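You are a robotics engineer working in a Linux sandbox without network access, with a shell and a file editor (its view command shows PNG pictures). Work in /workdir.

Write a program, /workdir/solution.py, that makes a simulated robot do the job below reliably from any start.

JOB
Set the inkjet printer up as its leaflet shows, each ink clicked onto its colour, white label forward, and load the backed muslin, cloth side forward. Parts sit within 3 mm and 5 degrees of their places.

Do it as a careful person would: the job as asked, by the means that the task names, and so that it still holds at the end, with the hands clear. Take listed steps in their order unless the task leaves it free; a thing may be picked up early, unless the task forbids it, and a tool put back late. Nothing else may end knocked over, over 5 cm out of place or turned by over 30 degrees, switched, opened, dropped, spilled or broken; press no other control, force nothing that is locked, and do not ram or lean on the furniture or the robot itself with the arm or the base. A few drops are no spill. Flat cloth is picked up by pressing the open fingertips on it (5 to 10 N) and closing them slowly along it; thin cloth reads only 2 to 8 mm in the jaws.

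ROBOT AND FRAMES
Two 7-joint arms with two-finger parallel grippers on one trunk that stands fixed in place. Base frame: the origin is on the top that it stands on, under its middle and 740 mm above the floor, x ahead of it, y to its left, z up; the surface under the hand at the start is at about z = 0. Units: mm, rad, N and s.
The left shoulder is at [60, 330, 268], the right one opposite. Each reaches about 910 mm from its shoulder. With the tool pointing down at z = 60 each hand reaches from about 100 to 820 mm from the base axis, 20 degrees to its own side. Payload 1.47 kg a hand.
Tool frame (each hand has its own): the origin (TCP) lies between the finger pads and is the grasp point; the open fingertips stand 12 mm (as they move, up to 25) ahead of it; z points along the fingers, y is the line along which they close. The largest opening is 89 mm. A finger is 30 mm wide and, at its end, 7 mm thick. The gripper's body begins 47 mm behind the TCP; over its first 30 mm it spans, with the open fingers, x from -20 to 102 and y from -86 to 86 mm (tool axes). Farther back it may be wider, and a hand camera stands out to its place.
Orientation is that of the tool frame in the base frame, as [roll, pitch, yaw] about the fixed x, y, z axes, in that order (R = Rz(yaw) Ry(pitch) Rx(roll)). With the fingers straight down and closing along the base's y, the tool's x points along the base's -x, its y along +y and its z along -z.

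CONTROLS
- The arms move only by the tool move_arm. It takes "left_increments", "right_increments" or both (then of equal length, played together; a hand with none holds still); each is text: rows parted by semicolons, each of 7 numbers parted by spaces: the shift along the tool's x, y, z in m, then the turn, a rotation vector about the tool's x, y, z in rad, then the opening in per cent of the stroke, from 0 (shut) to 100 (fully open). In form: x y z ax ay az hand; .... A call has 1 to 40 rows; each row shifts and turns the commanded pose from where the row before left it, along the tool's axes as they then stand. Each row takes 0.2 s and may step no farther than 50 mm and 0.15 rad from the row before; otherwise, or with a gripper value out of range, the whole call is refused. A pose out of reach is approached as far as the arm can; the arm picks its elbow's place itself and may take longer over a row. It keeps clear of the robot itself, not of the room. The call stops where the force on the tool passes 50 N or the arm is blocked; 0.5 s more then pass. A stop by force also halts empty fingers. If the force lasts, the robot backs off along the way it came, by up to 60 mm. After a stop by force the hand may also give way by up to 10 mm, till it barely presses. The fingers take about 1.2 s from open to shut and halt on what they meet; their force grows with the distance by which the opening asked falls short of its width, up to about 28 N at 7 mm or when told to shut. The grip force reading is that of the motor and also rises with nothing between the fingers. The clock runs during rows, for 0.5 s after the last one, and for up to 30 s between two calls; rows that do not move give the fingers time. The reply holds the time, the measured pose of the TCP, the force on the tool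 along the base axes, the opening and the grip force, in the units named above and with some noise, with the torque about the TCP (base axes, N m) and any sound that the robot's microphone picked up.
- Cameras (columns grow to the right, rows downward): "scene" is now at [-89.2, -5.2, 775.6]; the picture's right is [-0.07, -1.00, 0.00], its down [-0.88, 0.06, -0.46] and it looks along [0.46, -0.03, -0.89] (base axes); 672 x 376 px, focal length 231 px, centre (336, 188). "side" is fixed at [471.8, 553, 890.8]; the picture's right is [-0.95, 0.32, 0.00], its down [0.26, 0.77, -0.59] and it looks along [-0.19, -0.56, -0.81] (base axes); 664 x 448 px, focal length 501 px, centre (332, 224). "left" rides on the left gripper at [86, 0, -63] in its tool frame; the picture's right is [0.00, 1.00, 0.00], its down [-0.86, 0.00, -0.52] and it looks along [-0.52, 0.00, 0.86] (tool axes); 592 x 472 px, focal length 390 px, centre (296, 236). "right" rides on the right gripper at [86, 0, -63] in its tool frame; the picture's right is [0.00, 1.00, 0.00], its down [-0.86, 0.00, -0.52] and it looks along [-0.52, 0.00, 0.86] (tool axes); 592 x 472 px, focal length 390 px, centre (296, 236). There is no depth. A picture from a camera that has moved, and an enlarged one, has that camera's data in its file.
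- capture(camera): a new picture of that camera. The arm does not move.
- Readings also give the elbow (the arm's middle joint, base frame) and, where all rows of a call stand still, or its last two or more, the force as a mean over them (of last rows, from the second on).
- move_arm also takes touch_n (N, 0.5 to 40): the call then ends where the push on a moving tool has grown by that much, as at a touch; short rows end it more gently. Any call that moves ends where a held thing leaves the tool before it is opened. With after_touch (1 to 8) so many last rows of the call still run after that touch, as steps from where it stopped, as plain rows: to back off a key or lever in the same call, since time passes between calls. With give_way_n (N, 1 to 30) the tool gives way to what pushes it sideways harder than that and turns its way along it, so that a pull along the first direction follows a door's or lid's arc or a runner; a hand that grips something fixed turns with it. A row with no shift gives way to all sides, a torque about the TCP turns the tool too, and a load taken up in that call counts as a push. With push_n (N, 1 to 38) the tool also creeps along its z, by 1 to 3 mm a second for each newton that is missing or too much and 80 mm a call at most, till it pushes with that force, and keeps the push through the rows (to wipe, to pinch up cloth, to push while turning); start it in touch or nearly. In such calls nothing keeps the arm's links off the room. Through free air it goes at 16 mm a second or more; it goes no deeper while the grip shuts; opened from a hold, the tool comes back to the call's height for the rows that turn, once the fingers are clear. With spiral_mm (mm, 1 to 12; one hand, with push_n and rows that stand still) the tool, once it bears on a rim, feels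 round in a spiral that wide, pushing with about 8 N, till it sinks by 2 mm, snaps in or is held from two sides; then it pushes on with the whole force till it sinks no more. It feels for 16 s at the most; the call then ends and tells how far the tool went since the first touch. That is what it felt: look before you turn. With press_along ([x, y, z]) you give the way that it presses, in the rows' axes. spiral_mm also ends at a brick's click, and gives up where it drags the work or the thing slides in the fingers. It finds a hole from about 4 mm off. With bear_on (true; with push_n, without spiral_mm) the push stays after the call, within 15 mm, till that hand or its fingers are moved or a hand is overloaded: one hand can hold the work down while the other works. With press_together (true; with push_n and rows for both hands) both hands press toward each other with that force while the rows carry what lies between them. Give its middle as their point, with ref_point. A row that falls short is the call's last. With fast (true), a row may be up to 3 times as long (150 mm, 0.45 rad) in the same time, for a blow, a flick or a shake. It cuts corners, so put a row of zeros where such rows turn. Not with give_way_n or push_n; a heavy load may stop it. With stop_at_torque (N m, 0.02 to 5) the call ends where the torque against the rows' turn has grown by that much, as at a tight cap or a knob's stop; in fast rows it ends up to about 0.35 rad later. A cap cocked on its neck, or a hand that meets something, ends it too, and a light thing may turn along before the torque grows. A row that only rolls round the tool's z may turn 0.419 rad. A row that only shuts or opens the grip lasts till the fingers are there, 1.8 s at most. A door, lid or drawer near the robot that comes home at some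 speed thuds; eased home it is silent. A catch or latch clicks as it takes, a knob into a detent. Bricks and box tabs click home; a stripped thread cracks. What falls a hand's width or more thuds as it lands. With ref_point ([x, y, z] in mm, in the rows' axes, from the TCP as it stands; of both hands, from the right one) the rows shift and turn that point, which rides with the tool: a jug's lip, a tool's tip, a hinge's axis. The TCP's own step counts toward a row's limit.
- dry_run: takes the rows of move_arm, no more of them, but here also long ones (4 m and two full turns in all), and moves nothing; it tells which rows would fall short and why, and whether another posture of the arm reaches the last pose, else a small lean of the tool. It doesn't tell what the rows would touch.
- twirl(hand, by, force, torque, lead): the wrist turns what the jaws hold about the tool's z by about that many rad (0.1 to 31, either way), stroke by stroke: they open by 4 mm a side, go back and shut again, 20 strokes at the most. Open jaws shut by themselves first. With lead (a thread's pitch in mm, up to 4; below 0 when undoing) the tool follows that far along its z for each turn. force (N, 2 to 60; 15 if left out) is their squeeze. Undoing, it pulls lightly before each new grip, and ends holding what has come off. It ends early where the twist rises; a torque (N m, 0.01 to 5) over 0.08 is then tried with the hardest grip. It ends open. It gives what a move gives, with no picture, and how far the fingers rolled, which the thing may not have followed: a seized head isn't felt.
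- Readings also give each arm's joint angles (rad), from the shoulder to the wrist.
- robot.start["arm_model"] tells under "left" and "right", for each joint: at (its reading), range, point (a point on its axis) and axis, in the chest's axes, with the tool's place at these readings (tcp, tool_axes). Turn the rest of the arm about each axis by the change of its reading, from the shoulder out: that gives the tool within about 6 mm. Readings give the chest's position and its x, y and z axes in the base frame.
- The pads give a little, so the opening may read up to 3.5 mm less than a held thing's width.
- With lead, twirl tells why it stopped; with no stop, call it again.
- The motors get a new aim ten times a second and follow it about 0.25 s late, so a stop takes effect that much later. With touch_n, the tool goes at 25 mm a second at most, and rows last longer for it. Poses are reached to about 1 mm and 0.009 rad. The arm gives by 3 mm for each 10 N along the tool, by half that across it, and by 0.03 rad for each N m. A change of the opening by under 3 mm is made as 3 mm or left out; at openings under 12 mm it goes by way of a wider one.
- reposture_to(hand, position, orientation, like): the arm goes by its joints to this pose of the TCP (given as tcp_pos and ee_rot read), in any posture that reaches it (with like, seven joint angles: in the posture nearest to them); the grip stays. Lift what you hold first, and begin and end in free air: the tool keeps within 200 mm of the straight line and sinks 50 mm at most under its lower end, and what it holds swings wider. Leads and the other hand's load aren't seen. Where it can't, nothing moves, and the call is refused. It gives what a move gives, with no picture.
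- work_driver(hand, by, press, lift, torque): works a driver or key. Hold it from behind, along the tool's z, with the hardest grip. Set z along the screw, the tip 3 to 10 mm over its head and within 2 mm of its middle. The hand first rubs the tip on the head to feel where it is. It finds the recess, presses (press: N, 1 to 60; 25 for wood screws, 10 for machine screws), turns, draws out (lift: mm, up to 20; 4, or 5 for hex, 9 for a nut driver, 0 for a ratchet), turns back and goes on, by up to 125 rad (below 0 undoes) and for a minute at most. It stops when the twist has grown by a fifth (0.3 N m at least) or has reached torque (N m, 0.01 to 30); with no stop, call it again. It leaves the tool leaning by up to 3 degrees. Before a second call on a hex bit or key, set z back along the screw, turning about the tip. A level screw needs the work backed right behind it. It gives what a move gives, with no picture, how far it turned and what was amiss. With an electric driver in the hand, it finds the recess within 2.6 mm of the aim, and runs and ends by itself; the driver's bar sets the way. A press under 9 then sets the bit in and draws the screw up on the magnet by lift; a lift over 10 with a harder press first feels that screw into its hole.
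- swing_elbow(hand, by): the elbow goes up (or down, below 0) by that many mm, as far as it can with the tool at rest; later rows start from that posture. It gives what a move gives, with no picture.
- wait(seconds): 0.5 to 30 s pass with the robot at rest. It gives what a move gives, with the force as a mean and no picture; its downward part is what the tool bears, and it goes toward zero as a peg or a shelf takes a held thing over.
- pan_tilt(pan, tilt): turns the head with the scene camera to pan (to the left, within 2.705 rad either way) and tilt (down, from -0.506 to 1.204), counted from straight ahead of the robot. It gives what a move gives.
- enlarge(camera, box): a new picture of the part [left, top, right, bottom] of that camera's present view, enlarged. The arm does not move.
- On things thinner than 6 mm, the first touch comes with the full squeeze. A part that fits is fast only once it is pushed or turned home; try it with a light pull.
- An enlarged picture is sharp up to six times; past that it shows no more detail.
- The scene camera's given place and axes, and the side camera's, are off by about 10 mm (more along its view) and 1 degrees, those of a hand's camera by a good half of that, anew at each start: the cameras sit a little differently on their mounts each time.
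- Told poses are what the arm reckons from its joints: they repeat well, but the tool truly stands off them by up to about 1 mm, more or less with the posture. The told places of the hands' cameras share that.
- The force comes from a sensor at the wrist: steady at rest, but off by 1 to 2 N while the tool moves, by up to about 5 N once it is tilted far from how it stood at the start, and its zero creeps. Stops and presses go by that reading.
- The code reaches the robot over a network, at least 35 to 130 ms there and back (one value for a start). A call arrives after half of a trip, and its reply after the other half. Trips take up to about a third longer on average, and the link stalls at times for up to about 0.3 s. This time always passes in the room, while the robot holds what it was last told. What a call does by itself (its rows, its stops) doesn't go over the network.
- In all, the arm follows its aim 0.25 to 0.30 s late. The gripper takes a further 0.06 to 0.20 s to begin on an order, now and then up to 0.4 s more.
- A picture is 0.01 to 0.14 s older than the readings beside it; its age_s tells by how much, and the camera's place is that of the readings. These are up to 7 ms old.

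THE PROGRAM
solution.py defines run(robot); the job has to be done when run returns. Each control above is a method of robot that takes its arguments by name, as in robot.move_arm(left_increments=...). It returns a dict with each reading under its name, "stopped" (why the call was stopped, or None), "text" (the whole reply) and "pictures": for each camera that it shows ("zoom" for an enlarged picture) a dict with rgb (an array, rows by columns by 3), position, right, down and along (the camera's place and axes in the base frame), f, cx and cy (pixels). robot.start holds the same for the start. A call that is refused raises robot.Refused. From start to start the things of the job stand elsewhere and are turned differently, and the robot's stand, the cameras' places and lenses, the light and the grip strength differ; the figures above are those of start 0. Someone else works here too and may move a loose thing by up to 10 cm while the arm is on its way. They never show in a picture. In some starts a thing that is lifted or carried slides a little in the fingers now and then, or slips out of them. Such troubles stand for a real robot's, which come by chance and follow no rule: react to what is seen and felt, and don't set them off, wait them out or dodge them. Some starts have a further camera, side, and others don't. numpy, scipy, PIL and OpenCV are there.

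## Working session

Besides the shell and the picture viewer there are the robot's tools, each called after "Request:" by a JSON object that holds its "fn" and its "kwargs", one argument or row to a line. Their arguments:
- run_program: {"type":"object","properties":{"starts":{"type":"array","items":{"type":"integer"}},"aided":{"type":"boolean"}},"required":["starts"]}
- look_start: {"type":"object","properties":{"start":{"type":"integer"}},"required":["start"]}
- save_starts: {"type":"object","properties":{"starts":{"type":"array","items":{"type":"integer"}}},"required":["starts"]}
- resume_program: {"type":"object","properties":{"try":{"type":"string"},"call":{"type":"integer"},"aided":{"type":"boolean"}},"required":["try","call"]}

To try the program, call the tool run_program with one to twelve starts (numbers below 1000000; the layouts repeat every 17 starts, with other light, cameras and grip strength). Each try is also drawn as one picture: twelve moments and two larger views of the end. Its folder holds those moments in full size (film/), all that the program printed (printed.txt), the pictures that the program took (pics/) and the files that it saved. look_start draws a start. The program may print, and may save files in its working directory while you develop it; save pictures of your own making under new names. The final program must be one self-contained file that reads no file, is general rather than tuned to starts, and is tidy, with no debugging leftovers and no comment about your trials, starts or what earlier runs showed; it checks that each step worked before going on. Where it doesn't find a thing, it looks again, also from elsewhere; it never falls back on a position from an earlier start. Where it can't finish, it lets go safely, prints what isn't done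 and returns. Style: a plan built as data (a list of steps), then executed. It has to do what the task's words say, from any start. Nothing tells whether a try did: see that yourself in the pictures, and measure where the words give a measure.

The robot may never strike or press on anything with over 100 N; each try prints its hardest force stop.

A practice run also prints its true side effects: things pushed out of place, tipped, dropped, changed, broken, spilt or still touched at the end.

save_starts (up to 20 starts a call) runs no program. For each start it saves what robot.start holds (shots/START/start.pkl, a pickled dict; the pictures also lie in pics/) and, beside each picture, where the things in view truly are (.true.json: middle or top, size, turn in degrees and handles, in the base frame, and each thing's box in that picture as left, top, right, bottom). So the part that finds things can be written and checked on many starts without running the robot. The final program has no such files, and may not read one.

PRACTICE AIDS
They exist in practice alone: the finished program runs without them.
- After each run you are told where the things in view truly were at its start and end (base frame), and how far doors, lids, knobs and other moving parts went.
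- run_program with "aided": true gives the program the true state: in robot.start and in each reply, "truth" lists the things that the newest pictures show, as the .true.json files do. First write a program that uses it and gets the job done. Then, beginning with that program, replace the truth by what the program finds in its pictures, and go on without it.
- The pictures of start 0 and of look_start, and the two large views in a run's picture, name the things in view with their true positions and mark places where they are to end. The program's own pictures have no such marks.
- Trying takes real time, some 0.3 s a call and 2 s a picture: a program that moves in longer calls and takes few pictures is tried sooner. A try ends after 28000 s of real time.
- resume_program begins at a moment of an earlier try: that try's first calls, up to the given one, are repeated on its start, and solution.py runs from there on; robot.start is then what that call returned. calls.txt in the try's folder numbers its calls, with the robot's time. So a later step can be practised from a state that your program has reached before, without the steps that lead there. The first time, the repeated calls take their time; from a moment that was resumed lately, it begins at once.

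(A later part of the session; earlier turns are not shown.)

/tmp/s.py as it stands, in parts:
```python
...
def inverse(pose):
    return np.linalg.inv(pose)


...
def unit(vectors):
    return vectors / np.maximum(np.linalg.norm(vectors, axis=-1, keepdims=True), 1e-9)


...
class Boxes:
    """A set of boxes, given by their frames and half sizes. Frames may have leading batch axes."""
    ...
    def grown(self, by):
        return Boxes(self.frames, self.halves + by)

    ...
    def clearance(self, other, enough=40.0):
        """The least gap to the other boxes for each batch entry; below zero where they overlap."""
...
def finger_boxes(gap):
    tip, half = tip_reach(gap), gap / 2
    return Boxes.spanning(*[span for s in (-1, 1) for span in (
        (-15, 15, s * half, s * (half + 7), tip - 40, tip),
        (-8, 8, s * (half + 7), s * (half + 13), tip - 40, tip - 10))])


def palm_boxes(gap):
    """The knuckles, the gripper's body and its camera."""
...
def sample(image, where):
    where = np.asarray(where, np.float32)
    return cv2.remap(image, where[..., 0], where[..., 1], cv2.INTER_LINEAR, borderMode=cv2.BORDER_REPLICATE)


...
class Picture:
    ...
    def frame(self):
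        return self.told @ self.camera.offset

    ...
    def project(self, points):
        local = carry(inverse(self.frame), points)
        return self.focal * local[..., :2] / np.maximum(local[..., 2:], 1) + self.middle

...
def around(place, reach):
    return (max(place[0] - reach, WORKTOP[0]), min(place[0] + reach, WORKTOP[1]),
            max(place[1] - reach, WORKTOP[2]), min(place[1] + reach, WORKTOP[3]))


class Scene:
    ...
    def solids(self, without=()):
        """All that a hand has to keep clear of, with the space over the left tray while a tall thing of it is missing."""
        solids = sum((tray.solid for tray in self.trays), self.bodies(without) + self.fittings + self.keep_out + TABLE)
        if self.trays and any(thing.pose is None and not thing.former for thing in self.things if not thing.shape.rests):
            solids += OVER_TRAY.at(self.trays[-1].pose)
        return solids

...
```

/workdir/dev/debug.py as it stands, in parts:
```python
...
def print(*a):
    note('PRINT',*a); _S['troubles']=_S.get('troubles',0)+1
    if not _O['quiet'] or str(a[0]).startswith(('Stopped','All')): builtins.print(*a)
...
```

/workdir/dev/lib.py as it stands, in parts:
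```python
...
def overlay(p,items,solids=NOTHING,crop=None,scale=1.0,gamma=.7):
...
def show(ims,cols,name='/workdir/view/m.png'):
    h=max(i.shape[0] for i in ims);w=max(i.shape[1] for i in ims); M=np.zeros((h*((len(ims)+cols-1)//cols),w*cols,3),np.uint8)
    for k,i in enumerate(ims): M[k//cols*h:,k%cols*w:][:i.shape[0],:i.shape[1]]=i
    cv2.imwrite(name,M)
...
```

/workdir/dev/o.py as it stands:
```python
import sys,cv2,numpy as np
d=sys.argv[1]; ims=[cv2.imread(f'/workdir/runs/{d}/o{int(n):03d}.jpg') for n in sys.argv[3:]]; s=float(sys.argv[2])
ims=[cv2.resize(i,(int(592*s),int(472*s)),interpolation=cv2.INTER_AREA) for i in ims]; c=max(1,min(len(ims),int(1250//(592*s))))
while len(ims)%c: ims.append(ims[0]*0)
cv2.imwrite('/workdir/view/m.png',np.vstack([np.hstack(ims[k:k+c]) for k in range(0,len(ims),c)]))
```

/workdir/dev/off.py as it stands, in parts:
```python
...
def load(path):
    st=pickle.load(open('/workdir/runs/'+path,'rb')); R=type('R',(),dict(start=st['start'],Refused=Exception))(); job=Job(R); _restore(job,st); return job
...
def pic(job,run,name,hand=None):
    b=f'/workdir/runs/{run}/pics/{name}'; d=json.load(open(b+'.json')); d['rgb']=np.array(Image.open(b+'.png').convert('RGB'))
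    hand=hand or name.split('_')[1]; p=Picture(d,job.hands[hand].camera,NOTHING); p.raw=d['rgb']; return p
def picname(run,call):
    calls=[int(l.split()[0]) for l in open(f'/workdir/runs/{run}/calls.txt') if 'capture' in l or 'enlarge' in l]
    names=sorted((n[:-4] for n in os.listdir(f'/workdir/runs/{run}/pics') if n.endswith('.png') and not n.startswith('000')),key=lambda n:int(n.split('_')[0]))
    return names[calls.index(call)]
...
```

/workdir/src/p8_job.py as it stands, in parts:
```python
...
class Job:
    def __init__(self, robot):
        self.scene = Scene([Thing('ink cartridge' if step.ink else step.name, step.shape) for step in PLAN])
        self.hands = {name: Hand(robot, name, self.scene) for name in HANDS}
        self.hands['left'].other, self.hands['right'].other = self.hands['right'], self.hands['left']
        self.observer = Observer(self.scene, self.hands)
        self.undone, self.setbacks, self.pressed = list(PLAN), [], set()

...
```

```bash
cd /workdir; grep -v " stand \| view \|marks\|STATE\| host \|inspected\| hold " runs/037_start24/log.txt | sed 's/ink cartridge/ink/; s/  */ /g' | sed -n '/slipped/,$p' | cut -c1-135 | head -90
```

```text
456 705s PRINT black ink: the ink slipped out of the fingers
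479 740s spotted ink (309.0,-48.8,13.0|27/90) 0.89 ~black [-0.03 0.2 -0. ]
485 748s advance black ink [0.25 0.22 0.2 ] 252.26 -49.00 126.07
487 748s plan plan_regrasp right 7.46 (309.1,-48.8,32.1|-74/180) (365.0,-70.0,32.1|120/180) 
491 758s hover ink (309.0,-48.6,13.0|-79/90) 0.86 o72 right [ 0. 0. -1.] ~black [-0.04 0.37 0. ]
509 787s down ink (364.9,-69.7,13.4|131/90) 0.42 ~black [ 0.89 -0.7 0.42]
519 801s advance black ink [0.34 0.29 0.24] 261.60 -49.00 106.83
521 801s plan plan_regrasp right 4.71 (371.7,-81.5,33.3|120/120) (382.6,-59.8,39.5|30/150) 
525 808s hover ink (365.5,-70.1,13.0|126/90) 0.80 o76 right [-0.44 0.75 -0.5 ] ~black [ 1.52 -1.15 -0. ]
543 836s down ink (365.1,-69.8,26.3|30/0) 0.27 ~black [ 0.06 -0.76 -0.68]
553 848s advance black ink [0.25 0.26 0.28] 261.73 -36.00 155.78
557 852s plan plan_seating left 0.00 (364.2,-69.9,62.9|-60/180) (388.2,190.7,109.9|96/180) 
562 860s hover ink (364.3,-70.7,26.0|30/0) 0.81 o80 left [ 0. -0. -1.] ~black [ 0.26 -1.67 -0. ]
572 874s EVENT move_arm stopped in row 2 (left hand): the held thing left the tool; the commanded pose is now the measured one thud
572 874s PRINT black ink: the ink slipped out of the fingers
596 910s spotted ink (363.0,-69.8,26.0|30/0) 0.77 ~black [ 0.04 -0.79 0. ]
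602 916s advance black ink [0.2 0.21 0.22] 261.74 -36.00 155.80
604 916s plan plan_seating right 0.00 (363.2,-69.8,62.9|120/180) (388.2,190.7,109.9|-84/180) 
608 923s hover ink (363.5,-69.9,26.0|30/0) 0.78 o83 right [ 0. -0. -1.] ~black [ 0.49 -0.91 0. ]
632 956s insert (0, 0) 0.84 [-0.0 -0.3 11.8|0.2 -0.1 -0.0] [-0.6, 0.0, 2.3]
633 960s wedge -7.16 [-2.1, -2.7, 12.3] None
645 980s top 4.67 [-0.3, 0.1, 1.5]
646 986s EVENT move_arm None snap
646 986s push -0.13 [0.3, 0.3, 29.6]
650 994s top -0.03 [-0.5, 0.1, 1.1]
660 1010s advance black ink [0.17 0.18 0.19] 2.22 4.43 0.09
660 1010s advance grey ink None 474.20 -55.00 96.83
664 1017s plan plan_regrasp right 8.89 (81.9,-177.3,30.6|55/150) (176.9,-111.0,30.6|30/150) 
668 1024s hover ink (77.2,-184.4,7.0|55/90) 0.78 o90 right [-0.29 -0.41 -0.87] ~grey i[ 0.2 -1.38 -0.01]
686 1049s down ink (170.4,-115.1,7.5|53/90) 0.52 ~grey i[ 0.39 -1.07 0.51]
696 1062s advance grey ink [0.66 0.66 0.65] 363.56 -55.00 135.19
698 1062s plan plan_regrasp right 4.84 (166.5,-107.8,30.5|120/150) (376.7,-90.3,33.8|120/120) 
703 1070s hover ink (171.0,-114.7,7.0|-40/90) 0.84 o94 right [ 0.26 -0.43 -0.86] ~grey i[ 0.97 -0.69 0.01]
721 1098s down ink (365.4,-70.3,25.9|-60/0) -0.15 ~grey i[ 1.37 -1.27 -0.08]
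731 1111s advance grey ink [0.62 0.63 0.65] 259.79 -36.00 114.42
735 1114s plan plan_seating left 0.02 (364.9,-69.8,62.9|30/180) (369.2,189.9,109.9|-84/180) 
740 1122s hover ink (365.1,-70.7,26.0|-60/0) 0.65 o98 left [-0. 0. -1.] ~grey i[ 1.05 -1.66 0. ]
761 1153s insert (0, 0) 0.02 [-0.2 -0.6 11.0|-0.1 -0.1 0.1] [-0.6, 1.2, 0.9]
762 1157s wedge -4.78 [-9.9, 5.8, 22.7] None
774 1176s top 9.57 [-0.5, 0.4, 1.0]
775 1183s EVENT move_arm stopped in row 31 (left hand): the force on the tool changed by as much as was asked; the commanded pose now l
775 1183s push 0.27 [-1.3, -0.3, 2.1]
777 1188s top 0.57 [-0.7, 0.3, 1.3]
785 1200s advance grey ink [0.6 0.61 0.64] 0.18 1.20 0.17
785 1200s advance pink ink [0.91 0.35 0.61] 357.37 -49.00 148.87
789 1208s plan plan_regrasp right 7.56 (296.8,-172.7,35.4|-40/165) (368.5,-53.0,35.4|30/165) 
793 1212s hover ink (293.5,-169.9,13.0|-33/90) 0.85 o105 right [-0.2 0.16 -0.97] ~pink i[0.52 0.11 0.02]
803 1226s EVENT reposture_to stopped (right hand): the held thing left the tool; the commanded pose is now the measured one None
803 1226s PRINT pink ink: the ink slipped out of the fingers
826 1259s spotted ink (306.2,-158.9,13.0|-61/90) 0.87 ~pink i[ 0.16 -0.85 0. ]
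832 1267s advance pink ink [0.95 0.36 0.65] 344.54 -49.00 142.86
834 1267s plan plan_regrasp right 7.73 (309.9,-160.6,35.4|-31/165) (337.0,-111.5,35.4|60/165) 
838 1275s hover ink (305.9,-158.3,13.0|10/90) 0.86 o108 right [-0.22 0.13 -0.97] ~pink i[-0.06 -0.34 0.02]
856 1301s down ink (335.5,-114.7,13.3|84/90) 0.28 ~pink i[ 0.54 -0.74 0.33]
866 1312s advance pink ink [0.95 0.43 0.61] 299.25 -49.00 95.30
868 1312s plan plan_regrasp right 4.84 (346.9,-121.0,33.3|150/120) (352.6,-104.8,39.5|30/150) 
872 1318s hover ink (335.7,-114.1,13.0|-32/90) 0.74 o112 right [-0.75 0.43 -0.5 ] ~pink i[ 0.74 -0.12 0.01]
890 1346s down ink (334.8,-114.8,26.2|30/0) 0.33 ~pink i[-1.18 -0.78 -0.78]
900 1357s advance pink ink [0.99 0.41 0.72] 299.80 -36.00 155.60
902 1357s plan plan_seating right 0.02 (334.6,-114.8,62.9|120/180) (333.8,185.0,109.9|-84/180) 
906 1364s hover ink (334.8,-114.7,26.0|30/0) 0.82 o116 right [ 0. 0. -1.] ~pink i[ 0.76 -0.71 0.01]
930 1397s insert (0, 0) 2.46 [-0.8 1.6 13.5|0.2 -0.0 0.1] [-0.5, -1.2, 1.2]
935 1403s insert (-1, 0) 4.16 [-0.8 1.6 15.2|0.1 -0.0 0.0] [-0.4, -2.2, 0.5]
940 1408s insert (1, 0) 5.66 [0.6 0.5 16.7|0.0 -0.0 0.0] [-0.8, -1.1, 0.8]
945 1413s insert (0, -1) 6.86 [0.0 -1.7 17.9|-0.2 -0.0 0.0] [-0.9, -0.3, 1.1]
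950 1419s insert (0, 1) 2.56 [-0.2 1.8 13.6|-0.1 -0.0 0.0] [-0.7, 0.1, 1.1]
955 1425s insert (0, 0) 5.96 [-0.2 0.2 17.0|-0.1 -0.0 0.0] [-0.2, -0.4, 0.9]
956 1428s wedge 0.26 [-4.1, -9.1, 17.2] None
975 1453s insert (0, 0) 1.66 [-0.2 0.1 12.7|-0.1 0.1 -0.4] [-0.6, 0.1, 1.4]
980 1459s insert (-1, 0) 2.46 [-1.3 0.1 13.5|-0.1 0.1 0.2] [-0.5, -0.5, 1.2]
985 1465s insert (1, 0) 2.26 [0.8 -0.0 13.3|-0.1 0.2 0.3] [-0.2, -0.6, 1.0]
990 1470s insert (0, -1) 5.56 [-0.1 -1.5 16.6|-0.1 -0.4 0.2] [-0.5, -0.4, 0.7]
995 1476s insert (0, 1) 1.46 [0.0 0.9 12.5|0.2 0.1 -0.2] [-0.4, 0.5, 1.4]
996 1480s wedge -0.84 [-3.4, -4.8, 19.5] None
1015 1506s insert (0, 0) 1.56 [-0.1 -0.1 12.6|0.1 0.1 0.0] [-0.2, 0.0, 1.4]
1020 1512s insert (-1, 0) 2.56 [-0.7 0.1 13.6|0.1 0.1 0.0] [-0.4, 0.3, 1.4]
1025 1518s insert (1, 0) 2.16 [0.2 -0.3 13.2|0.1 -0.4 0.0] [-0.1, 0.3, 1.2]
1030 1524s insert (0, -1) 3.86 [-0.2 -1.0 14.9|0.3 0.1 0.0] [-0.2, -2.3, 0.3]
1035 1530s insert (0, 1) 2.06 [0.4 0.6 13.1|-0.4 0.2 0.1] [-0.8, 1.9, 3.5]
1040 1536s insert (-1, -1) 2.86 [-1.5 -0.6 13.9|0.3 -0.4 0.1] [-0.6, -0.8, 1.0]
1045 1542s insert (-1, 1) 2.06 [-0.6 0.4 13.1|-0.3 -0.3 0.2] [-0.8, 1.0, 1.5]
1050 1547s insert (1, -1) 6.56 [0.7 -2.4 17.6|-0.0 -0.0 0.1] [-0.3, 0.0, 1.1]
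1055 1554s insert (1, 1) 2.26 [0.2 0.1 13.3|0.2 0.2 0.1] [-0.5, 0.2, 1.7]
1060 1560s insert (-2, 0) 2.86 [-1.7 0.0 13.9|-0.3 0.1 0.1] [-1.0, 0.0, 0.5]
1065 1566s insert (2, 0) 2.96 [1.0 -0.5 14.0|0.1 0.3 0.1] [0.8, 0.2, 1.2]
1070 1571s insert (0, -2) 6.76 [0.2 -4.0 17.8|-0.1 -0.2 0.0] [-0.4, 0.0, 1.4]
1075 1577s insert (0, 2) 6.96 [-0.6 3.0 18.0|0.1 -0.2 0.0] [-0.4, 0.0, 1.3]
1080 1583s insert (0, 0) 1.76 [-0.5 -0.0 12.8|-0.2 -0.2 0.1] [0.8, -0.8, 3.8]
1081 1586s wedge -0.64 [-5.1, -9.3, 23.5] None
1084 1590s PRINT pink ink: the pink ink does not go into its seat
```

```bash
cd /workdir; awk '$1>=900 && $1<=1330' runs/037_start24/log.txt | grep -v " stand \|marks\|STATE\|inspected\| insert " | sed 's/ink cartridge/ink/; s/  */ /g' | cut -c1-150 | head -50; grep "^95[3-6] \|^97[3-5] " runs/037_start24/moves.txt | cut -c1-220
```

```text
900 1357s view ink (334.6,-114.8,26.0|30/0) 0.91 o115 ~pink i[ 0.57 -0.8 -0. ]
900 1357s advance pink ink [0.99 0.41 0.72] 299.80 -36.00 155.60
902 1357s plan plan_seating right 0.02 (334.6,-114.8,62.9|120/180) (333.8,185.0,109.9|-84/180) 
906 1364s hover ink (334.8,-114.7,26.0|30/0) 0.82 o116 right [ 0. 0. -1.] ~pink i[ 0.76 -0.71 0.01]
919 1384s host printer (311.3,147.0,0.0|-174/0) 0.74 o117 [0.4 -0.3 -0.0|0.0 -0.0 -0.1] 204 ~inkjet[ 0.32 -0.95 -48. ]
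919 1384s hold ink (334.6,182.3,144.1|-175/1) 0.63 o118 [-0.1 2.8 0.9|1.3 0.0 0.0] ~pink i[ 0.61 -1.67 1.09]
925 1391s host printer (311.3,147.7,0.0|-174/0) 0.68 o119 [-0.0 -0.7 -0.0|0.0 -0.0 -0.0] 134 ~inkjet[ 0.27 -0.28 -48. ]
925 1391s hold ink (333.7,184.7,86.7|-174/0) 0.62 o120 [-0.9 -0.0 0.6|0.0 0.0 0.0] ~pink i[ 0.74 -2.27 1.66]
956 1428s wedge 0.26 [-4.1, -9.1, 17.2] None
960 1432s host printer (311.5,147.8,0.0|-174/0) 0.72 o121 [-0.3 -0.0 0.0|-0.0 0.0 0.1] 187 ~inkjet[ 0.54 -0.23 -48. ]
965 1438s host printer (312.1,147.0,0.1|-174/0) 0.81 o122 [-0.4 0.9 0.1|0.0 -0.0 0.0] 463 ~inkjet[ 1.05 -1.05 -47.9 ]
965 1438s hold ink (333.4,187.4,142.1|-175/1) 0.64 o123 o124 [0.4 -1.5 -0.9|-0.9 0.0 -0.0] ~pink i[0.37 0.41 1.06]
996 1480s wedge -0.84 [-3.4, -4.8, 19.5] None
1000 1484s host printer (311.4,147.8,0.0|-174/0) 0.75 o125 [0.1 -0.1 0.0|-0.0 0.0 -0.0] 189 ~inkjet[ 0.42 -0.18 -48. ]
1005 1492s host printer (312.1,146.9,0.2|-174/0) 0.83 o126 [-0.6 1.0 0.2|0.0 0.0 0.1] 462 ~inkjet[ 1.11 -1.08 -47.85]
1005 1492s hold ink (333.8,186.0,142.5|-174/1) 0.70 o127 o128 [0.2 -0.3 0.4|0.1 0.0 -0.0] ~pink i[ 0.77 -0.98 -0.54]
1081 1586s wedge -0.64 [-5.1, -9.3, 23.5] None
1084 1590s PRINT pink ink: the pink ink does not go into its seat
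1088 1598s hold ink (335.1,-114.8,95.9|30/0) 0.68 o129 [0.3 -0.0 -0.3|-0.2 0.0 0.0] ~pink i[0.09 0.19 0.88]
1094 1608s down ink (334.8,-114.9,26.5|30/0) 0.47 ~pink i[-0.2 0.14 0.48]
1114 1639s view ink (336.0,-115.5,26.0|30/0) 0.89 o130 ~pink i[ 0.99 -0.53 -0. ]
1117 1642s view ink (335.6,-115.3,26.0|30/0) 0.92 o131 ~pink i[ 0.64 -0.33 -0. ]
1117 1642s advance pink ink None 301.14 -36.00 180.00
1119 1642s plan plan_regrasp right 9.57 (331.4,-108.0,40.7|120/150) (347.7,-122.3,35.5|150/120) 
1123 1650s hover ink (335.5,-115.6,26.0|30/180) 0.76 o132 right [ 0.25 -0.44 -0.86] ~pink i[ 0.45 -0.56 0.01]
1133 1667s EVENT reposture_to stopped (right hand): the held thing left the tool; the commanded pose is now the measured one None
1133 1667s PRINT pink ink: the ink slipped out of the fingers
1156 1701s spotted ink (300.3,-140.9,26.0|41/0) 0.77 ~pink i[ 0.33 -0.91 -0. ]
1159 1705s view ink (300.7,-140.6,26.0|41/0) 0.88 o133 ~pink i[ 0.69 -0.59 -0. ]
1162 1708s view ink (300.7,-140.9,26.0|41/0) 0.92 o134 ~pink i[ 0.75 -0.9 0. ]
1162 1708s advance pink ink [0.89 0.3 0.62] 328.26 -36.00 144.62
1166 1711s plan plan_seating left 0.02 (300.7,-140.9,62.9|-49/180) (333.3,185.8,109.9|96/180) 
1171 1720s hover ink (300.6,-141.3,26.0|41/0) 0.72 o135 left [ 0. 0. -1.] ~pink i[ 0.64 -1.34 0. ]
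1183 1737s host printer (312.0,147.1,0.0|-174/0) 0.76 o136 [-0.5 0.8 0.0|0.0 -0.0 0.0] 362 ~inkjet[ 0.97 -0.93 -48. ]
1183 1737s hold ink (333.7,185.6,144.6|-174/0) 0.62 o137 [-0.3 -0.0 1.9|0.5 -0.0 -0.0] ~pink i[0.68 0.64 1.6 ]
1189 1744s host printer (311.7,147.0,0.0|-174/0) 0.61 o138 [0.3 0.0 -0.0|0.0 -0.0 0.0] 196 ~inkjet[ 0.66 -0.98 -48. ]
1189 1744s hold ink (334.1,185.6,85.6|-174/0) 0.63 o139 [0.1 0.0 -0.2|-0.4 -0.0 -0.0] ~pink i[0.11 0.64 1.56]
1220 1782s wedge -1.24 [-7.2, 8.6, 20.3] None
1230 1796s top 8.57 [-0.3, 0.6, 0.7]
1231 1803s EVENT move_arm stopped in row 29 (left hand): the force on the tool changed by as much as was asked; the commanded pose now lies on the row
1231 1803s push 0.57 [-1.0, 0.7, 2.3]
1233 1808s top 0.37 [-0.5, 0.7, 1.2]
1238 1814s view ink (334.0,185.5,65.2|-175/0) 0.77 o140 ~pink i[ 0.97 -0.47 3.22]
1241 1820s view ink (334.0,185.2,63.7|-174/0) 0.73 o141 ~pink i[ 1.03 -0.8 1.68]
1241 1820s advance pink ink [0.91 0.28 0.67] 0.52 1.71 0.00
1241 1820s advance yellow ink [0.96 0.81 0.11] 409.18 -49.00 162.35
1245 1824s plan plan_regrasp right 7.80 (358.0,-219.9,36.5|161/150) (323.3,-154.7,33.8|-60/120) 
1250 1831s hover ink (365.5,-222.5,13.0|161/90) 0.85 o142 right [ 0.47 -0.17 -0.87] ~yellow[ 0.49 -0.55 0.03]
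1259 1844s REFUSED reposture_to it found no way there; nothing moved
1259 1844s refused swing [0.37, -0.48, 0.09, 2.99, -0.94, 0.41, -1.51] [1.13, 0.19, 0.0, 2.42, -0.8, 1.38, 2.71] [ 356.49 -220.17 106.72] [ 323.36 -15
953 move r 1r [0.2 0.7 0.7] [-0.01 0. 0. ] g0 -> [332.4, 187.4, 116.6] [3.138, 0.016, -1.475] F[-0.7, 0.0, 0.1] gap14.4 q[1.08 0.49 0. 1.71 0.01 0.93 2.55]
954 move r 1r [ 0.2 -0.4 -0.3] [ 0. -0.01 0. ] g0 -> [333.5, 186.5, 116.6] [3.14, 0.024, -1.475] F[-0.5, -0.1, 0.5] gap14.4 q[1.08 0.48 0. 1.73 0.02 0.92 2.54]
955 move r 10r [-0.6 0.6 9.7] [0. 0. 0.] g0 [('touch_n', 4.0)] -> [333.0, 187.0, 112.9] [3.14, 0.024, -1.475] F[-0.2, -0.4, 0.9] gap14.4 q[1.08 0.49 0. 1.73 0.02 0.91 2.54] stopped in row 8 (right hand): the force on the
956 move r 15r [ 0.4 -0. 15. ] [0. 0. 0.] g0 [('touch_n', 32.0)] -> [333.6, 186.4, 107.2] [-3.141, 0.014, -1.478] F[-4.1, -9.1, 17.2] gap14.4 q[1.08 0.5 0. 1.72 0.01 0.9 2.55]
973 move r 1r [-0. 0.1 -0. ] [-0. 0. 0.] g0 -> [333.0, 186.7, 117.7] [-3.141, 0.01, -1.471] F[-0.6, 0.0, 0.4] gap14.4 q[1.08 0.49 0. 1.71 0. 0.94 2.55]
974 move r 1r [ 0.1 0.1 -0.1] [-0. 0. 0.] g0 -> [333.0, 186.6, 117.7] [-3.141, 0.01, -1.471] F[-0.4, 0.0, 0.3] gap14.4 q[1.08 0.49 0. 1.71 0. 0.94 2.55]
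975 move r 10r [0.1 0.1 9.9] [-0. 0. 0.] g0 [('touch_n', 4.0)] -> [333.1, 186.5, 109.5] [-3.142, 0.01, -1.48] F[-0.6, 0.1, 1.4] gap14.4 q[1.08 0.5 0. 1.72 0. 0.92 2.56] stopped in row 10 (right hand): the force on the to
```

```bash
cd /workdir; cat > /tmp/a.py <<'E'
import glob,re
rows=[]
for f in sorted(glob.glob('runs/03[4-7]*/log.txt')):
    L=[l.split() for l in open(f)]; last=None
    for k,l in enumerate(L):
        if len(l)<3: continue
        if l[2]=='insert': last=float(l[5])
        if l[2]=='wedge':
            nxt=next((m for m in L[k+1:k+6] if m[2] in('top','host','PRINT')),['','','?','0'])
            rows.append((float(l[3]),last,nxt[3] if nxt[2]=='top' else 'RETRY',' '.join(l[4:7]),f[5:16]))
rows.sort()
print(len(rows))
for r in rows[::12]+rows[-22:]: print(r)
E
python3 /tmp/a.py
```

```text
102
(-9.19, 2.01, '0.57', '[-0.1, -4.8, 13.2]', '034_start45')
(-6.4, 1.8, '5.07', '[-3.1, 5.4, 15.7]', '034_start49')
(-5.48, 2.02, '5.77', '[-2.1, -6.1, 16.0]', '034_start42')
(-3.94, 1.16, '6.97', '[-4.5, -8.1, 18.9]', '037_start35')
(-3.55, 1.35, '7.67', '[-6.4, -14.4, 30.1]', '034_start40')
(-3.08, 1.02, '7.97', '[-6.0, 9.3, 24.2]', '034_start43')
(-2.66, 2.94, '7.67', '[-5.8, -7.9, 22.5]', '034_start40')
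(-2.25, 2.35, '7.07', '[-0.2, -7.1, 15.0]', '037_start37')
(-0.64, 1.76, 'RETRY', '[-5.1, -9.3, 23.5]', '037_start24')
(-2.41, 2.49, '7.37', '[-5.6, -11.0, 24.4]', '037_start47')
(-2.4, 1.4, '7.67', '[-2.1, -7.4, 20.9]', '037_start35')
(-2.37, 4.83, '7.77', '[-1.8, 8.2, 15.6]', '037_start51')
(-2.35, 2.25, '8.77', '[-5.4, -8.4, 18.2]', '037_start58')
(-2.25, 2.35, '7.07', '[-0.2, -7.1, 15.0]', '037_start37')
(-2.07, 1.63, '9.07', '[-1.9, 8.0, 28.6]', '034_start45')
(-1.98, 2.52, '9.07', '[-5.1, -8.1, 21.0]', '034_start38')
(-1.82, 3.48, '7.87', '[-3.2, 5.9, 19.9]', '034_start43')
(-1.75, 2.45, '7.77', '[-1.6, -5.6, 16.1]', '037_start37')
(-1.73, 1.87, '9.37', '[-3.9, -9.7, 23.3]', '034_start42')
(-1.51, 3.29, '8.77', '[-4.3, -8.1, 24.3]', '037_start51')
(-1.49, 2.91, '8.07', '[-5.3, -9.1, 17.9]', '037_start58')
(-1.45, 3.15, '8.97', '[-3.5, -6.5, 20.7]', '034_start38')
(-1.34, 1.46, '9.77', '[-4.2, -6.9, 23.1]', '037_start24')
(-1.24, 5.66, '8.57', '[-7.2, 8.6, 20.3]', '037_start24')
(-0.84, 1.46, 'RETRY', '[-3.4, -4.8, 19.5]', '037_start24')
(-0.64, 1.76, 'RETRY', '[-5.1, -9.3, 23.5]', '037_start24')
(-0.29, 2.31, 'RETRY', '[-4.0, -4.1, 18.1]', '037_start24')
(-0.11, 0.69, 'RETRY', '[-0.9, 0.4, 1.3]', '034_start44')
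(0.26, 5.96, 'RETRY', '[-4.1, -9.1, 17.2]', '037_start24')
(1.61, 2.81, 'RETRY', '[-4.7, -9.0, 24.0]', '037_start35')
(2.57, 3.17, 'RETRY', '[-4.6, -8.5, 23.5]', '037_start35')
```

```bash
cd /workdir; python3 dev/o.py 037_start17 0.7 90 92 96 97 103 104; sed -n '/^776 /,$p' runs/037_start17/log.txt | grep -v " stand \| view \|marks\|STATE\| host \|inspected\| hold " | cut -c1-140 | head -20
```

```text
782 1156s PRINT blue ink: something is in the way of the blue ink
791 1170s down ink cartridge (351.7,-398.7,26.4|60/0) 0.35 ~blue i[0.65 1.28 0.36]
812 1201s advance blue ink [0.26 0.67 0.94] 350.82 -36.00 58.08
814 1201s plan plan_seating right 1.25 (351.3,-399.4,62.9|150/180) (262.9,-60.0,109.9|92/180) 
818 1208s hover ink cartridge (351.0,-399.5,26.0|60/0) 0.68 o108 right [-0. 0. -1.] ~blue i[0.02 1.54 0.01]
837 1235s PRINT blue ink: something is in the way of the blue ink
846 1249s down ink cartridge (351.5,-399.9,26.8|60/0) 0.78 ~blue i[0.55 1.06 0.79]
867 1283s advance blue ink [0.25 0.67 0.94] 351.76 -36.00 58.08
869 1283s plan plan_seating right 4.11 (351.6,-400.7,62.9|-30/180) (262.9,-60.3,109.9|-88/180) 
873 1287s hover ink cartridge (351.6,-401.0,26.0|60/0) 0.76 o114 right [-0. 0. -1.] ~blue i[0.55 1.01 0.01]
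892 1314s PRINT blue ink: something is in the way of the blue ink
901 1328s down ink cartridge (351.4,-401.4,25.9|60/0) -0.14 ~blue i[ 0.41 0.62 -0.13]
922 1359s advance blue ink [0.26 0.68 0.95] 353.25 -36.00 57.69
924 1359s plan plan_seating right 5.26 (351.3,-401.9,62.9|150/180) (263.1,-59.9,109.9|92/180) 
928 1366s hover ink cartridge (351.1,-402.0,26.0|60/0) 0.70 o120 right [-0. 0. -1.] ~blue i[0.07 0.98 0.01]
947 1393s PRINT blue ink: something is in the way of the blue ink
956 1407s down ink cartridge (350.9,-402.3,26.5|60/0) 0.51 ~blue i[-0.12 1.7 0.52]
977 1441s advance blue ink [0.26 0.68 0.95] 353.70 -36.00 57.97
979 1441s plan plan_seating right 8.11 (351.0,-402.7,62.9|-30/180) (262.9,-60.1,109.9|-88/180) 
983 1445s hover ink cartridge (351.1,-402.8,26.0|60/0) 0.75 o126 right [ 0. 0. -1.] ~blue i[0.13 1.24 0.01]
```

View /workdir/view/m.png

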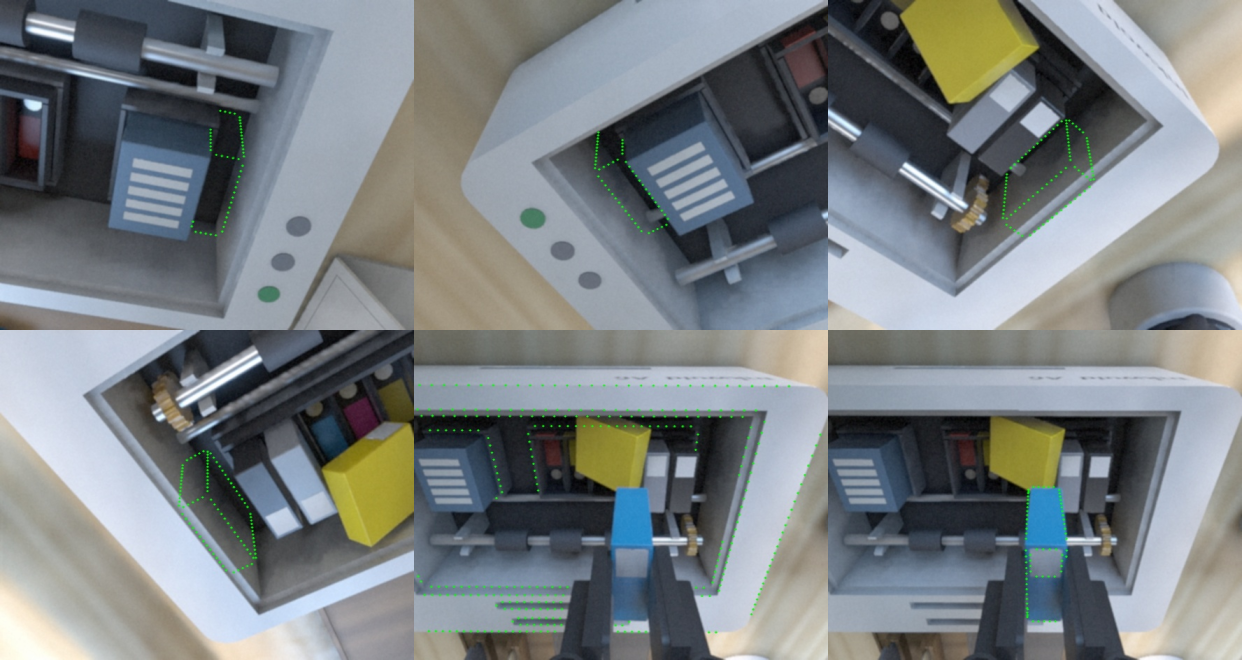

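```bash
cd /workdir; for d in runs/037_start* runs/034_start38 runs/034_start44; do grep -H "DROP\|slipped" $d/log.txt | sed 's/runs\///; s/\/log.txt//; s/PRINT//; s/out of the fingers//' | cut -c1-110; done; python3 -c "import cv2;print(cv2.__version__, hasattr(cv2,'createLineSegmentDetector'))"; ls runs/037_start17/pics | sed -n 1,12p; cat runs/037_start17/pics/$(ls runs/037_start17/pics | grep json | sed -n 30p) | head -c 600
```

```text
037_start17:665 976s  yellow ink: the ink cartridge slipped 
037_start24:456 705s  black ink: the ink cartridge slipped 
037_start24:572 874s  black ink: the ink cartridge slipped 
037_start24:803 1226s  pink ink: the ink cartridge slipped 
037_start24:1133 1667s  pink ink: the ink cartridge slipped 
037_start24:1401 2065s  red ink: the ink cartridge slipped 
037_start24:1514 2223s  red ink: the ink cartridge slipped 
037_start35:1136 1665s DROP cover (314.4,316.3,195.0|180/4) ~printe[0.42 0.27 0.98]
037_start37:375 537s DROP print head (346.2,56.6,151.1|-90/0) ~print [ 0.18 -0.38 0.06]
037_start39:203 334s DROP feed roller (401.3,-92.3,171.0|128/0) ~feed r[-0.67 0.66 0.01]
037_start47:267 400s DROP waste pad (293.4,-198.4,161.0|-117/0) ~waste [ 0.44 0.6 -0.02]
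037_start47:1339 1921s DROP muslin sheet (369.1,-48.0,357.9|-86/0) ~backed[ 0.06 -1.04 -0.14]
037_start48:299 477s DROP print head (343.7,-45.0,176.5|175/1) ~print [-0.32 -1.05 -0.55]
037_start50:205 330s DROP feed roller (399.9,-85.3,135.8|-86/0) ~feed r[-0.07 0.75 -0.23]
037_start51:202 325s  feed roller: the feed roller slipped 
037_start51:328 504s  waste pad: the waste pad slipped 
037_start51:423 644s DROP print head (358.1,-258.3,118.7|-76/0) ~print [0.13 0.65 0.7 ]
037_start51:893 1343s  pink ink: the ink cartridge slipped 
037_start51:1199 1808s DROP cover (320.1,21.7,189.4|-17/0) ~printe[-0.86 0.67 0.36]
037_start52:195 299s DROP feed roller (437.1,-63.1,108.2|-89/0) ~feed r[ 0.09 0.94 -0.84]
037_start58:459 671s DROP ink cartridge (365.7,126.8,146.2|-157/0) ~blue i[-0.33 -0.15 0.21]
037_start58:505 739s  blue ink: the ink cartridge slipped 
037_start58:738 1074s  black ink: the ink cartridge slipped 
037_start58:963 1378s  grey ink: the ink cartridge slipped 
037_start58:1666 2338s DROP muslin sheet (417.9,421.2,167.8|-93/0) ~backed[-0.14 0.2 -0.19]
037_start62:363 548s DROP print head (240.4,-49.0,191.4|-92/1) ~print [ 0.43 -0.04 0.45]
034_start38:919 1424s  yellow ink: the ink cartridge slipped 
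034_start38:1147 1766s  red ink: the ink cartridge slipped 
034_start44:759 1170s  yellow ink: the ink cartridge slipped 
034_start44:1167 1782s  sheet support: the sheet support slipped 
4.12.0 True
000_left.json
000_left.png
000_right.json
000_right.png
000_scene.json
000_scene.png
000_side.json
000_side.png
015_left.json
015_left.png
018_left.json
018_left.png
{"position": [223.5, 119.3, 451.1], "right": [0.8668, 0.4986, -0.0001], "down": [0.4687, -0.8148, 0.3411], "along": [0.1701, -0.2957, -0.94], "f": 389.6, "cx": 296.0, "cy": 236.0, "age_s": 0.027}
```

```bash
cd /workdir; cat > dev/falls.py <<'E'
exec(open('/workdir/dev/off.py').read())
CASES=[('037_start17',665),('037_start24',1401),('037_start24',1514),('037_start35',1136),('037_start39',203),('037_start47',1339),('037_start48',299),('037_start50',205),
       ('037_start51',1199),('037_start52',195),('037_start58',1666),('037_start62',363),('037_start37',375),('037_start51',893),('037_start58',963),('037_start47',267)]
def case(run,call,n=6):
    st=min(c for c in (int(s.split('state')[-1][:-4]) for s in glob.glob(f'/workdir/runs/{run}/state*.pkl')) if c>call)
    job=load(f'{run}/state{st}.pkl'); thing=next(t for t in job.scene.things if t.pose is None and t.former)
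    calls=[int(l.split()[0]) for l in open(f'/workdir/runs/{run}/calls.txt') if 'capture' in l]
    pics=[]
    for c in [c for c in calls if c>call][:n]:
        name=picname(run,c); p=pic(job,run,name); h=job.hands[name.split('_')[1]]; palm=palm_boxes(FULL_GAP)
        p.screens=(finger_boxes(FULL_GAP).grown(.8)+Boxes(palm.frames[:-1],palm.halves[:-1])).at(p.told@inverse(h.camera.seat))+h.arm.column+h.other.arm.column; pics.append(p)
    return job,thing,pics
E
cat > /tmp/a.py <<'E'
exec(open('/workdir/dev/falls.py').read())
ims=[]
for run,call in CASES[:12]:
    job,th,pics=case(run,call); print(run,call,th.name,th.last_place,len(pics))
    ims.append(overlay(pics[4],[],crop=((*th.last_place[:2],40),190),scale=330))
show(ims,4)
E
python3 /tmp/a.py
```

```text
037_start17 665 ink cartridge [299.91 -58.14 143.14] 6
037_start24 1401 ink cartridge [225.4  -58.98 115.38] 6
037_start24 1514 ink cartridge [329.71 110.39 171.72] 6
037_start35 1136 cover [314.42 316.27 194.98] 6
037_start39 203 feed roller [401.33 -92.34 171.01] 6
037_start47 1339 muslin sheet [369.06 -48.04 357.86] 6
037_start48 299 print head [343.68 -45.05 176.45] 6
037_start50 205 feed roller [399.93 -85.25 135.77] 6
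037_start51 1199 cover [320.14  21.67 189.36] 6
037_start52 195 feed roller [437.09 -63.06 108.16] 6
037_start58 1666 muslin sheet [417.86 421.2  167.81] 6
037_start62 363 print head [240.43 -49.04 191.45] 6
```

View /workdir/view/m.png

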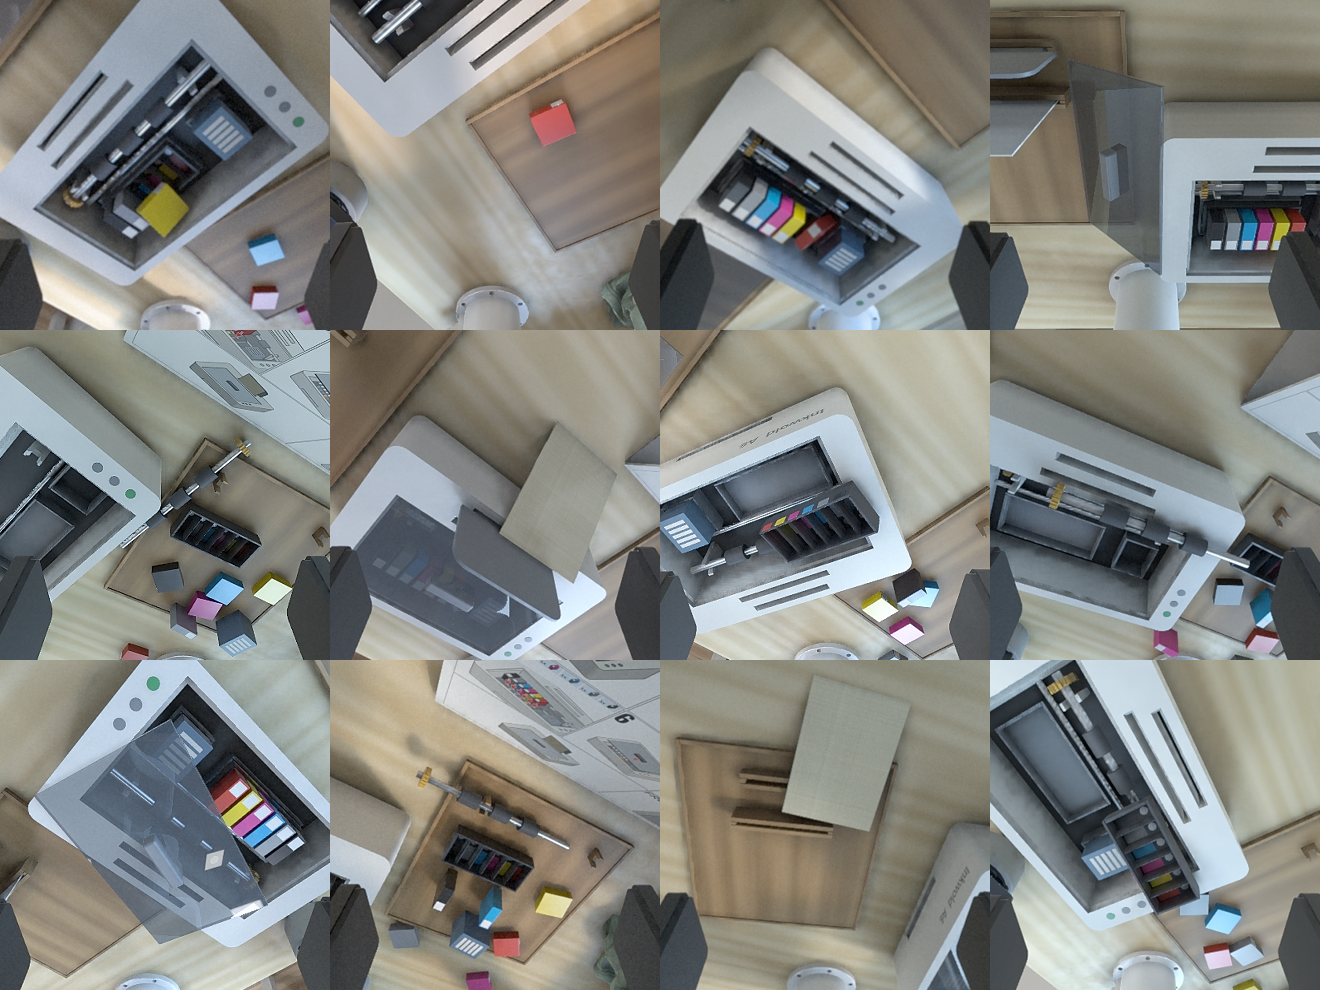

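```bash
cd /workdir; cat > /tmp/cloud.py <<'E'
from scipy.spatial import cKDTree
def grain(image):
    """For each pixel, how plainly an edge runs through it and its normal's doubled angle, as a complex number; and its strength."""
    image = np.log(image + 30)
    gx, gy = cv2.Sobel(image, -1, 1, 0, scale=1 / 8), cv2.Sobel(image, -1, 0, 1, scale=1 / 8)
    xx, yy, xy = (cv2.GaussianBlur(dot(a, b), (0, 0), 0.8) for a, b in ((gx, gx), (gy, gy), (gx, gy)))
    return xx - yy, 2 * xy, xx + yy

class Ridges:
    def __init__(self, picture):
        self.picture = picture
        c, s, power = grain(picture.rgb)
        angle = np.arctan2(s, c) / 2
        normals = np.dstack([np.cos(angle), np.sin(angle)])
        grid = np.dstack(np.meshgrid(*map(np.arange, picture.size))).astype(np.float32)
        ridge = (power >= sample(power, grid + normals)) & (power > sample(power, grid - normals))
        ridge &= (np.hypot(c, s) > 0.85 * power) & (power > THR ** 2)
        self.distance, labels = cv2.distanceTransformWithLabels((~ridge).astype(np.uint8), cv2.DIST_L2, 5, labelType=cv2.DIST_LABEL_PIXEL)
        self.nearest = labels - 1
        offsets = (grid[ridge] - picture.middle) / picture.focal
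        self.rays = np.c_[offsets, np.ones(len(offsets))] @ picture.frame[:3, :3].T
        self.planes = unit(np.c_[normals[ridge], -dot(normals[ridge], offsets)] @ picture.frame[:3, :3].T)
        self.ridge=ridge
    def at(self, points):
        x, y = np.moveaxis(np.clip(self.picture.project(points).round(), 0, self.picture.size - 1).astype(int), -1, 0)
        return 1 / (1 + (self.distance[y, x] / 1.5) ** 4), self.planes[self.nearest[y, x]]
THR=0.016
def floating_edges(pictures, area, solids, rng):
    views, found = [Ridges(p) for p in pictures], []
    heights = np.arange(-4, 190, 2.0)
    for view in views:
        eye = view.picture.eye
        mid = eye + view.rays * (50 - eye[2]) / view.rays[:, 2:]
        chosen = np.flatnonzero((mid[:, 0] > area[0]-30) & (mid[:, 0] < area[1]+30) & (mid[:, 1] > area[2]-30) & (mid[:, 1] < area[3]+30))[::3]
        rays, own = view.rays[chosen], view.planes[chosen]
        points = eye + rays[:, None] * ((heights - eye[2]) / rays[:, 2:])[..., None]
        near, planes = map(np.array, zip(*(other.at(points) for other in views if other is not view)))
        crossings = np.cross(own[:, None], planes)
        best, directions = np.zeros(points.shape[:2]), np.zeros(points.shape)
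        for crossing, weight in zip(crossings, near):
            direction = unit(crossing)
            support = (near / (1 + (dot(planes, direction) / 0.07) ** 2) * np.minimum(np.linalg.norm(crossings, axis=-1) / 0.15, 1)).sum(0)
            better = support > best
            best[better], directions[better] = support[better], direction[better]
        best = cv2.blur(best, (3, 1))
        pick = np.arange(len(rays)), best.argmax(1)
        found.append(np.c_[points[pick], directions[pick], best[pick]])
    found = np.concatenate(found)
    return found
E
cat > /tmp/a.py <<'E'
exec(open('/workdir/dev/falls.py').read()); exec(open('/tmp/cloud.py').read())
ims=[]; out={}
for run,call in CASES[:12]:
    job,th,pics=case(run,call); t=time.process_time()
    F=floating_edges(pics,around(th.last_place,190),None,None); t=time.process_time()-t
    sol=job.scene.solids(); G=F[F[:,6]>1.9]
    fr=np.tile(np.eye(4),(len(G),1,1,1)); fr[:,0,:3,3]=G[:,:3]
    free=Boxes(fr,np.zeros((1,3))).clearance(sol,6)>3.5; H=G[free]; out[run,call]=F
    print(run,call,th.name,len(F),len(G),len(H),round(t,1))
    p=pics[4]; c=(*th.last_place[:2],40); im=overlay(p,[],crop=(c,190),scale=330)
    cc=p.project(np.array([c],float))[0]; w=190*p.focal/np.linalg.norm(p.eye-c); sc=330/(2*w)
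    for u,s in zip((p.project(H[:,:3])-(cc-w))*sc,H[:,6]): cv2.circle(im,tuple(int(v) for v in u),1,(0,255,0) if s>2.7 else (255,0,255),-1)
    ims.append(im)
show(ims,4); pickle.dump(out,open('/tmp/clouds.pkl','wb'))
E
python3 /tmp/a.py
```

```text
037_start17 665 ink cartridge 29628 19718 7915 5.6
037_start24 1401 ink cartridge 25159 13187 5820 4.4
037_start24 1514 ink cartridge 29721 19664 7331 5.1
037_start35 1136 cover 27847 17637 7774 4.9
037_start39 203 feed roller 29993 19667 6575 5.3
037_start47 1339 muslin sheet 26806 14177 4013 4.6
037_start48 299 print head 32876 22199 8696 5.8
037_start50 205 feed roller 30369 21663 7813 5.4
037_start51 1199 cover 30331 16754 6423 5.4
037_start52 195 feed roller 23104 10086 3413 3.9
037_start58 1666 muslin sheet 19992 6610 2530 3.4
037_start62 363 print head 31573 20047 7226 5.6
```

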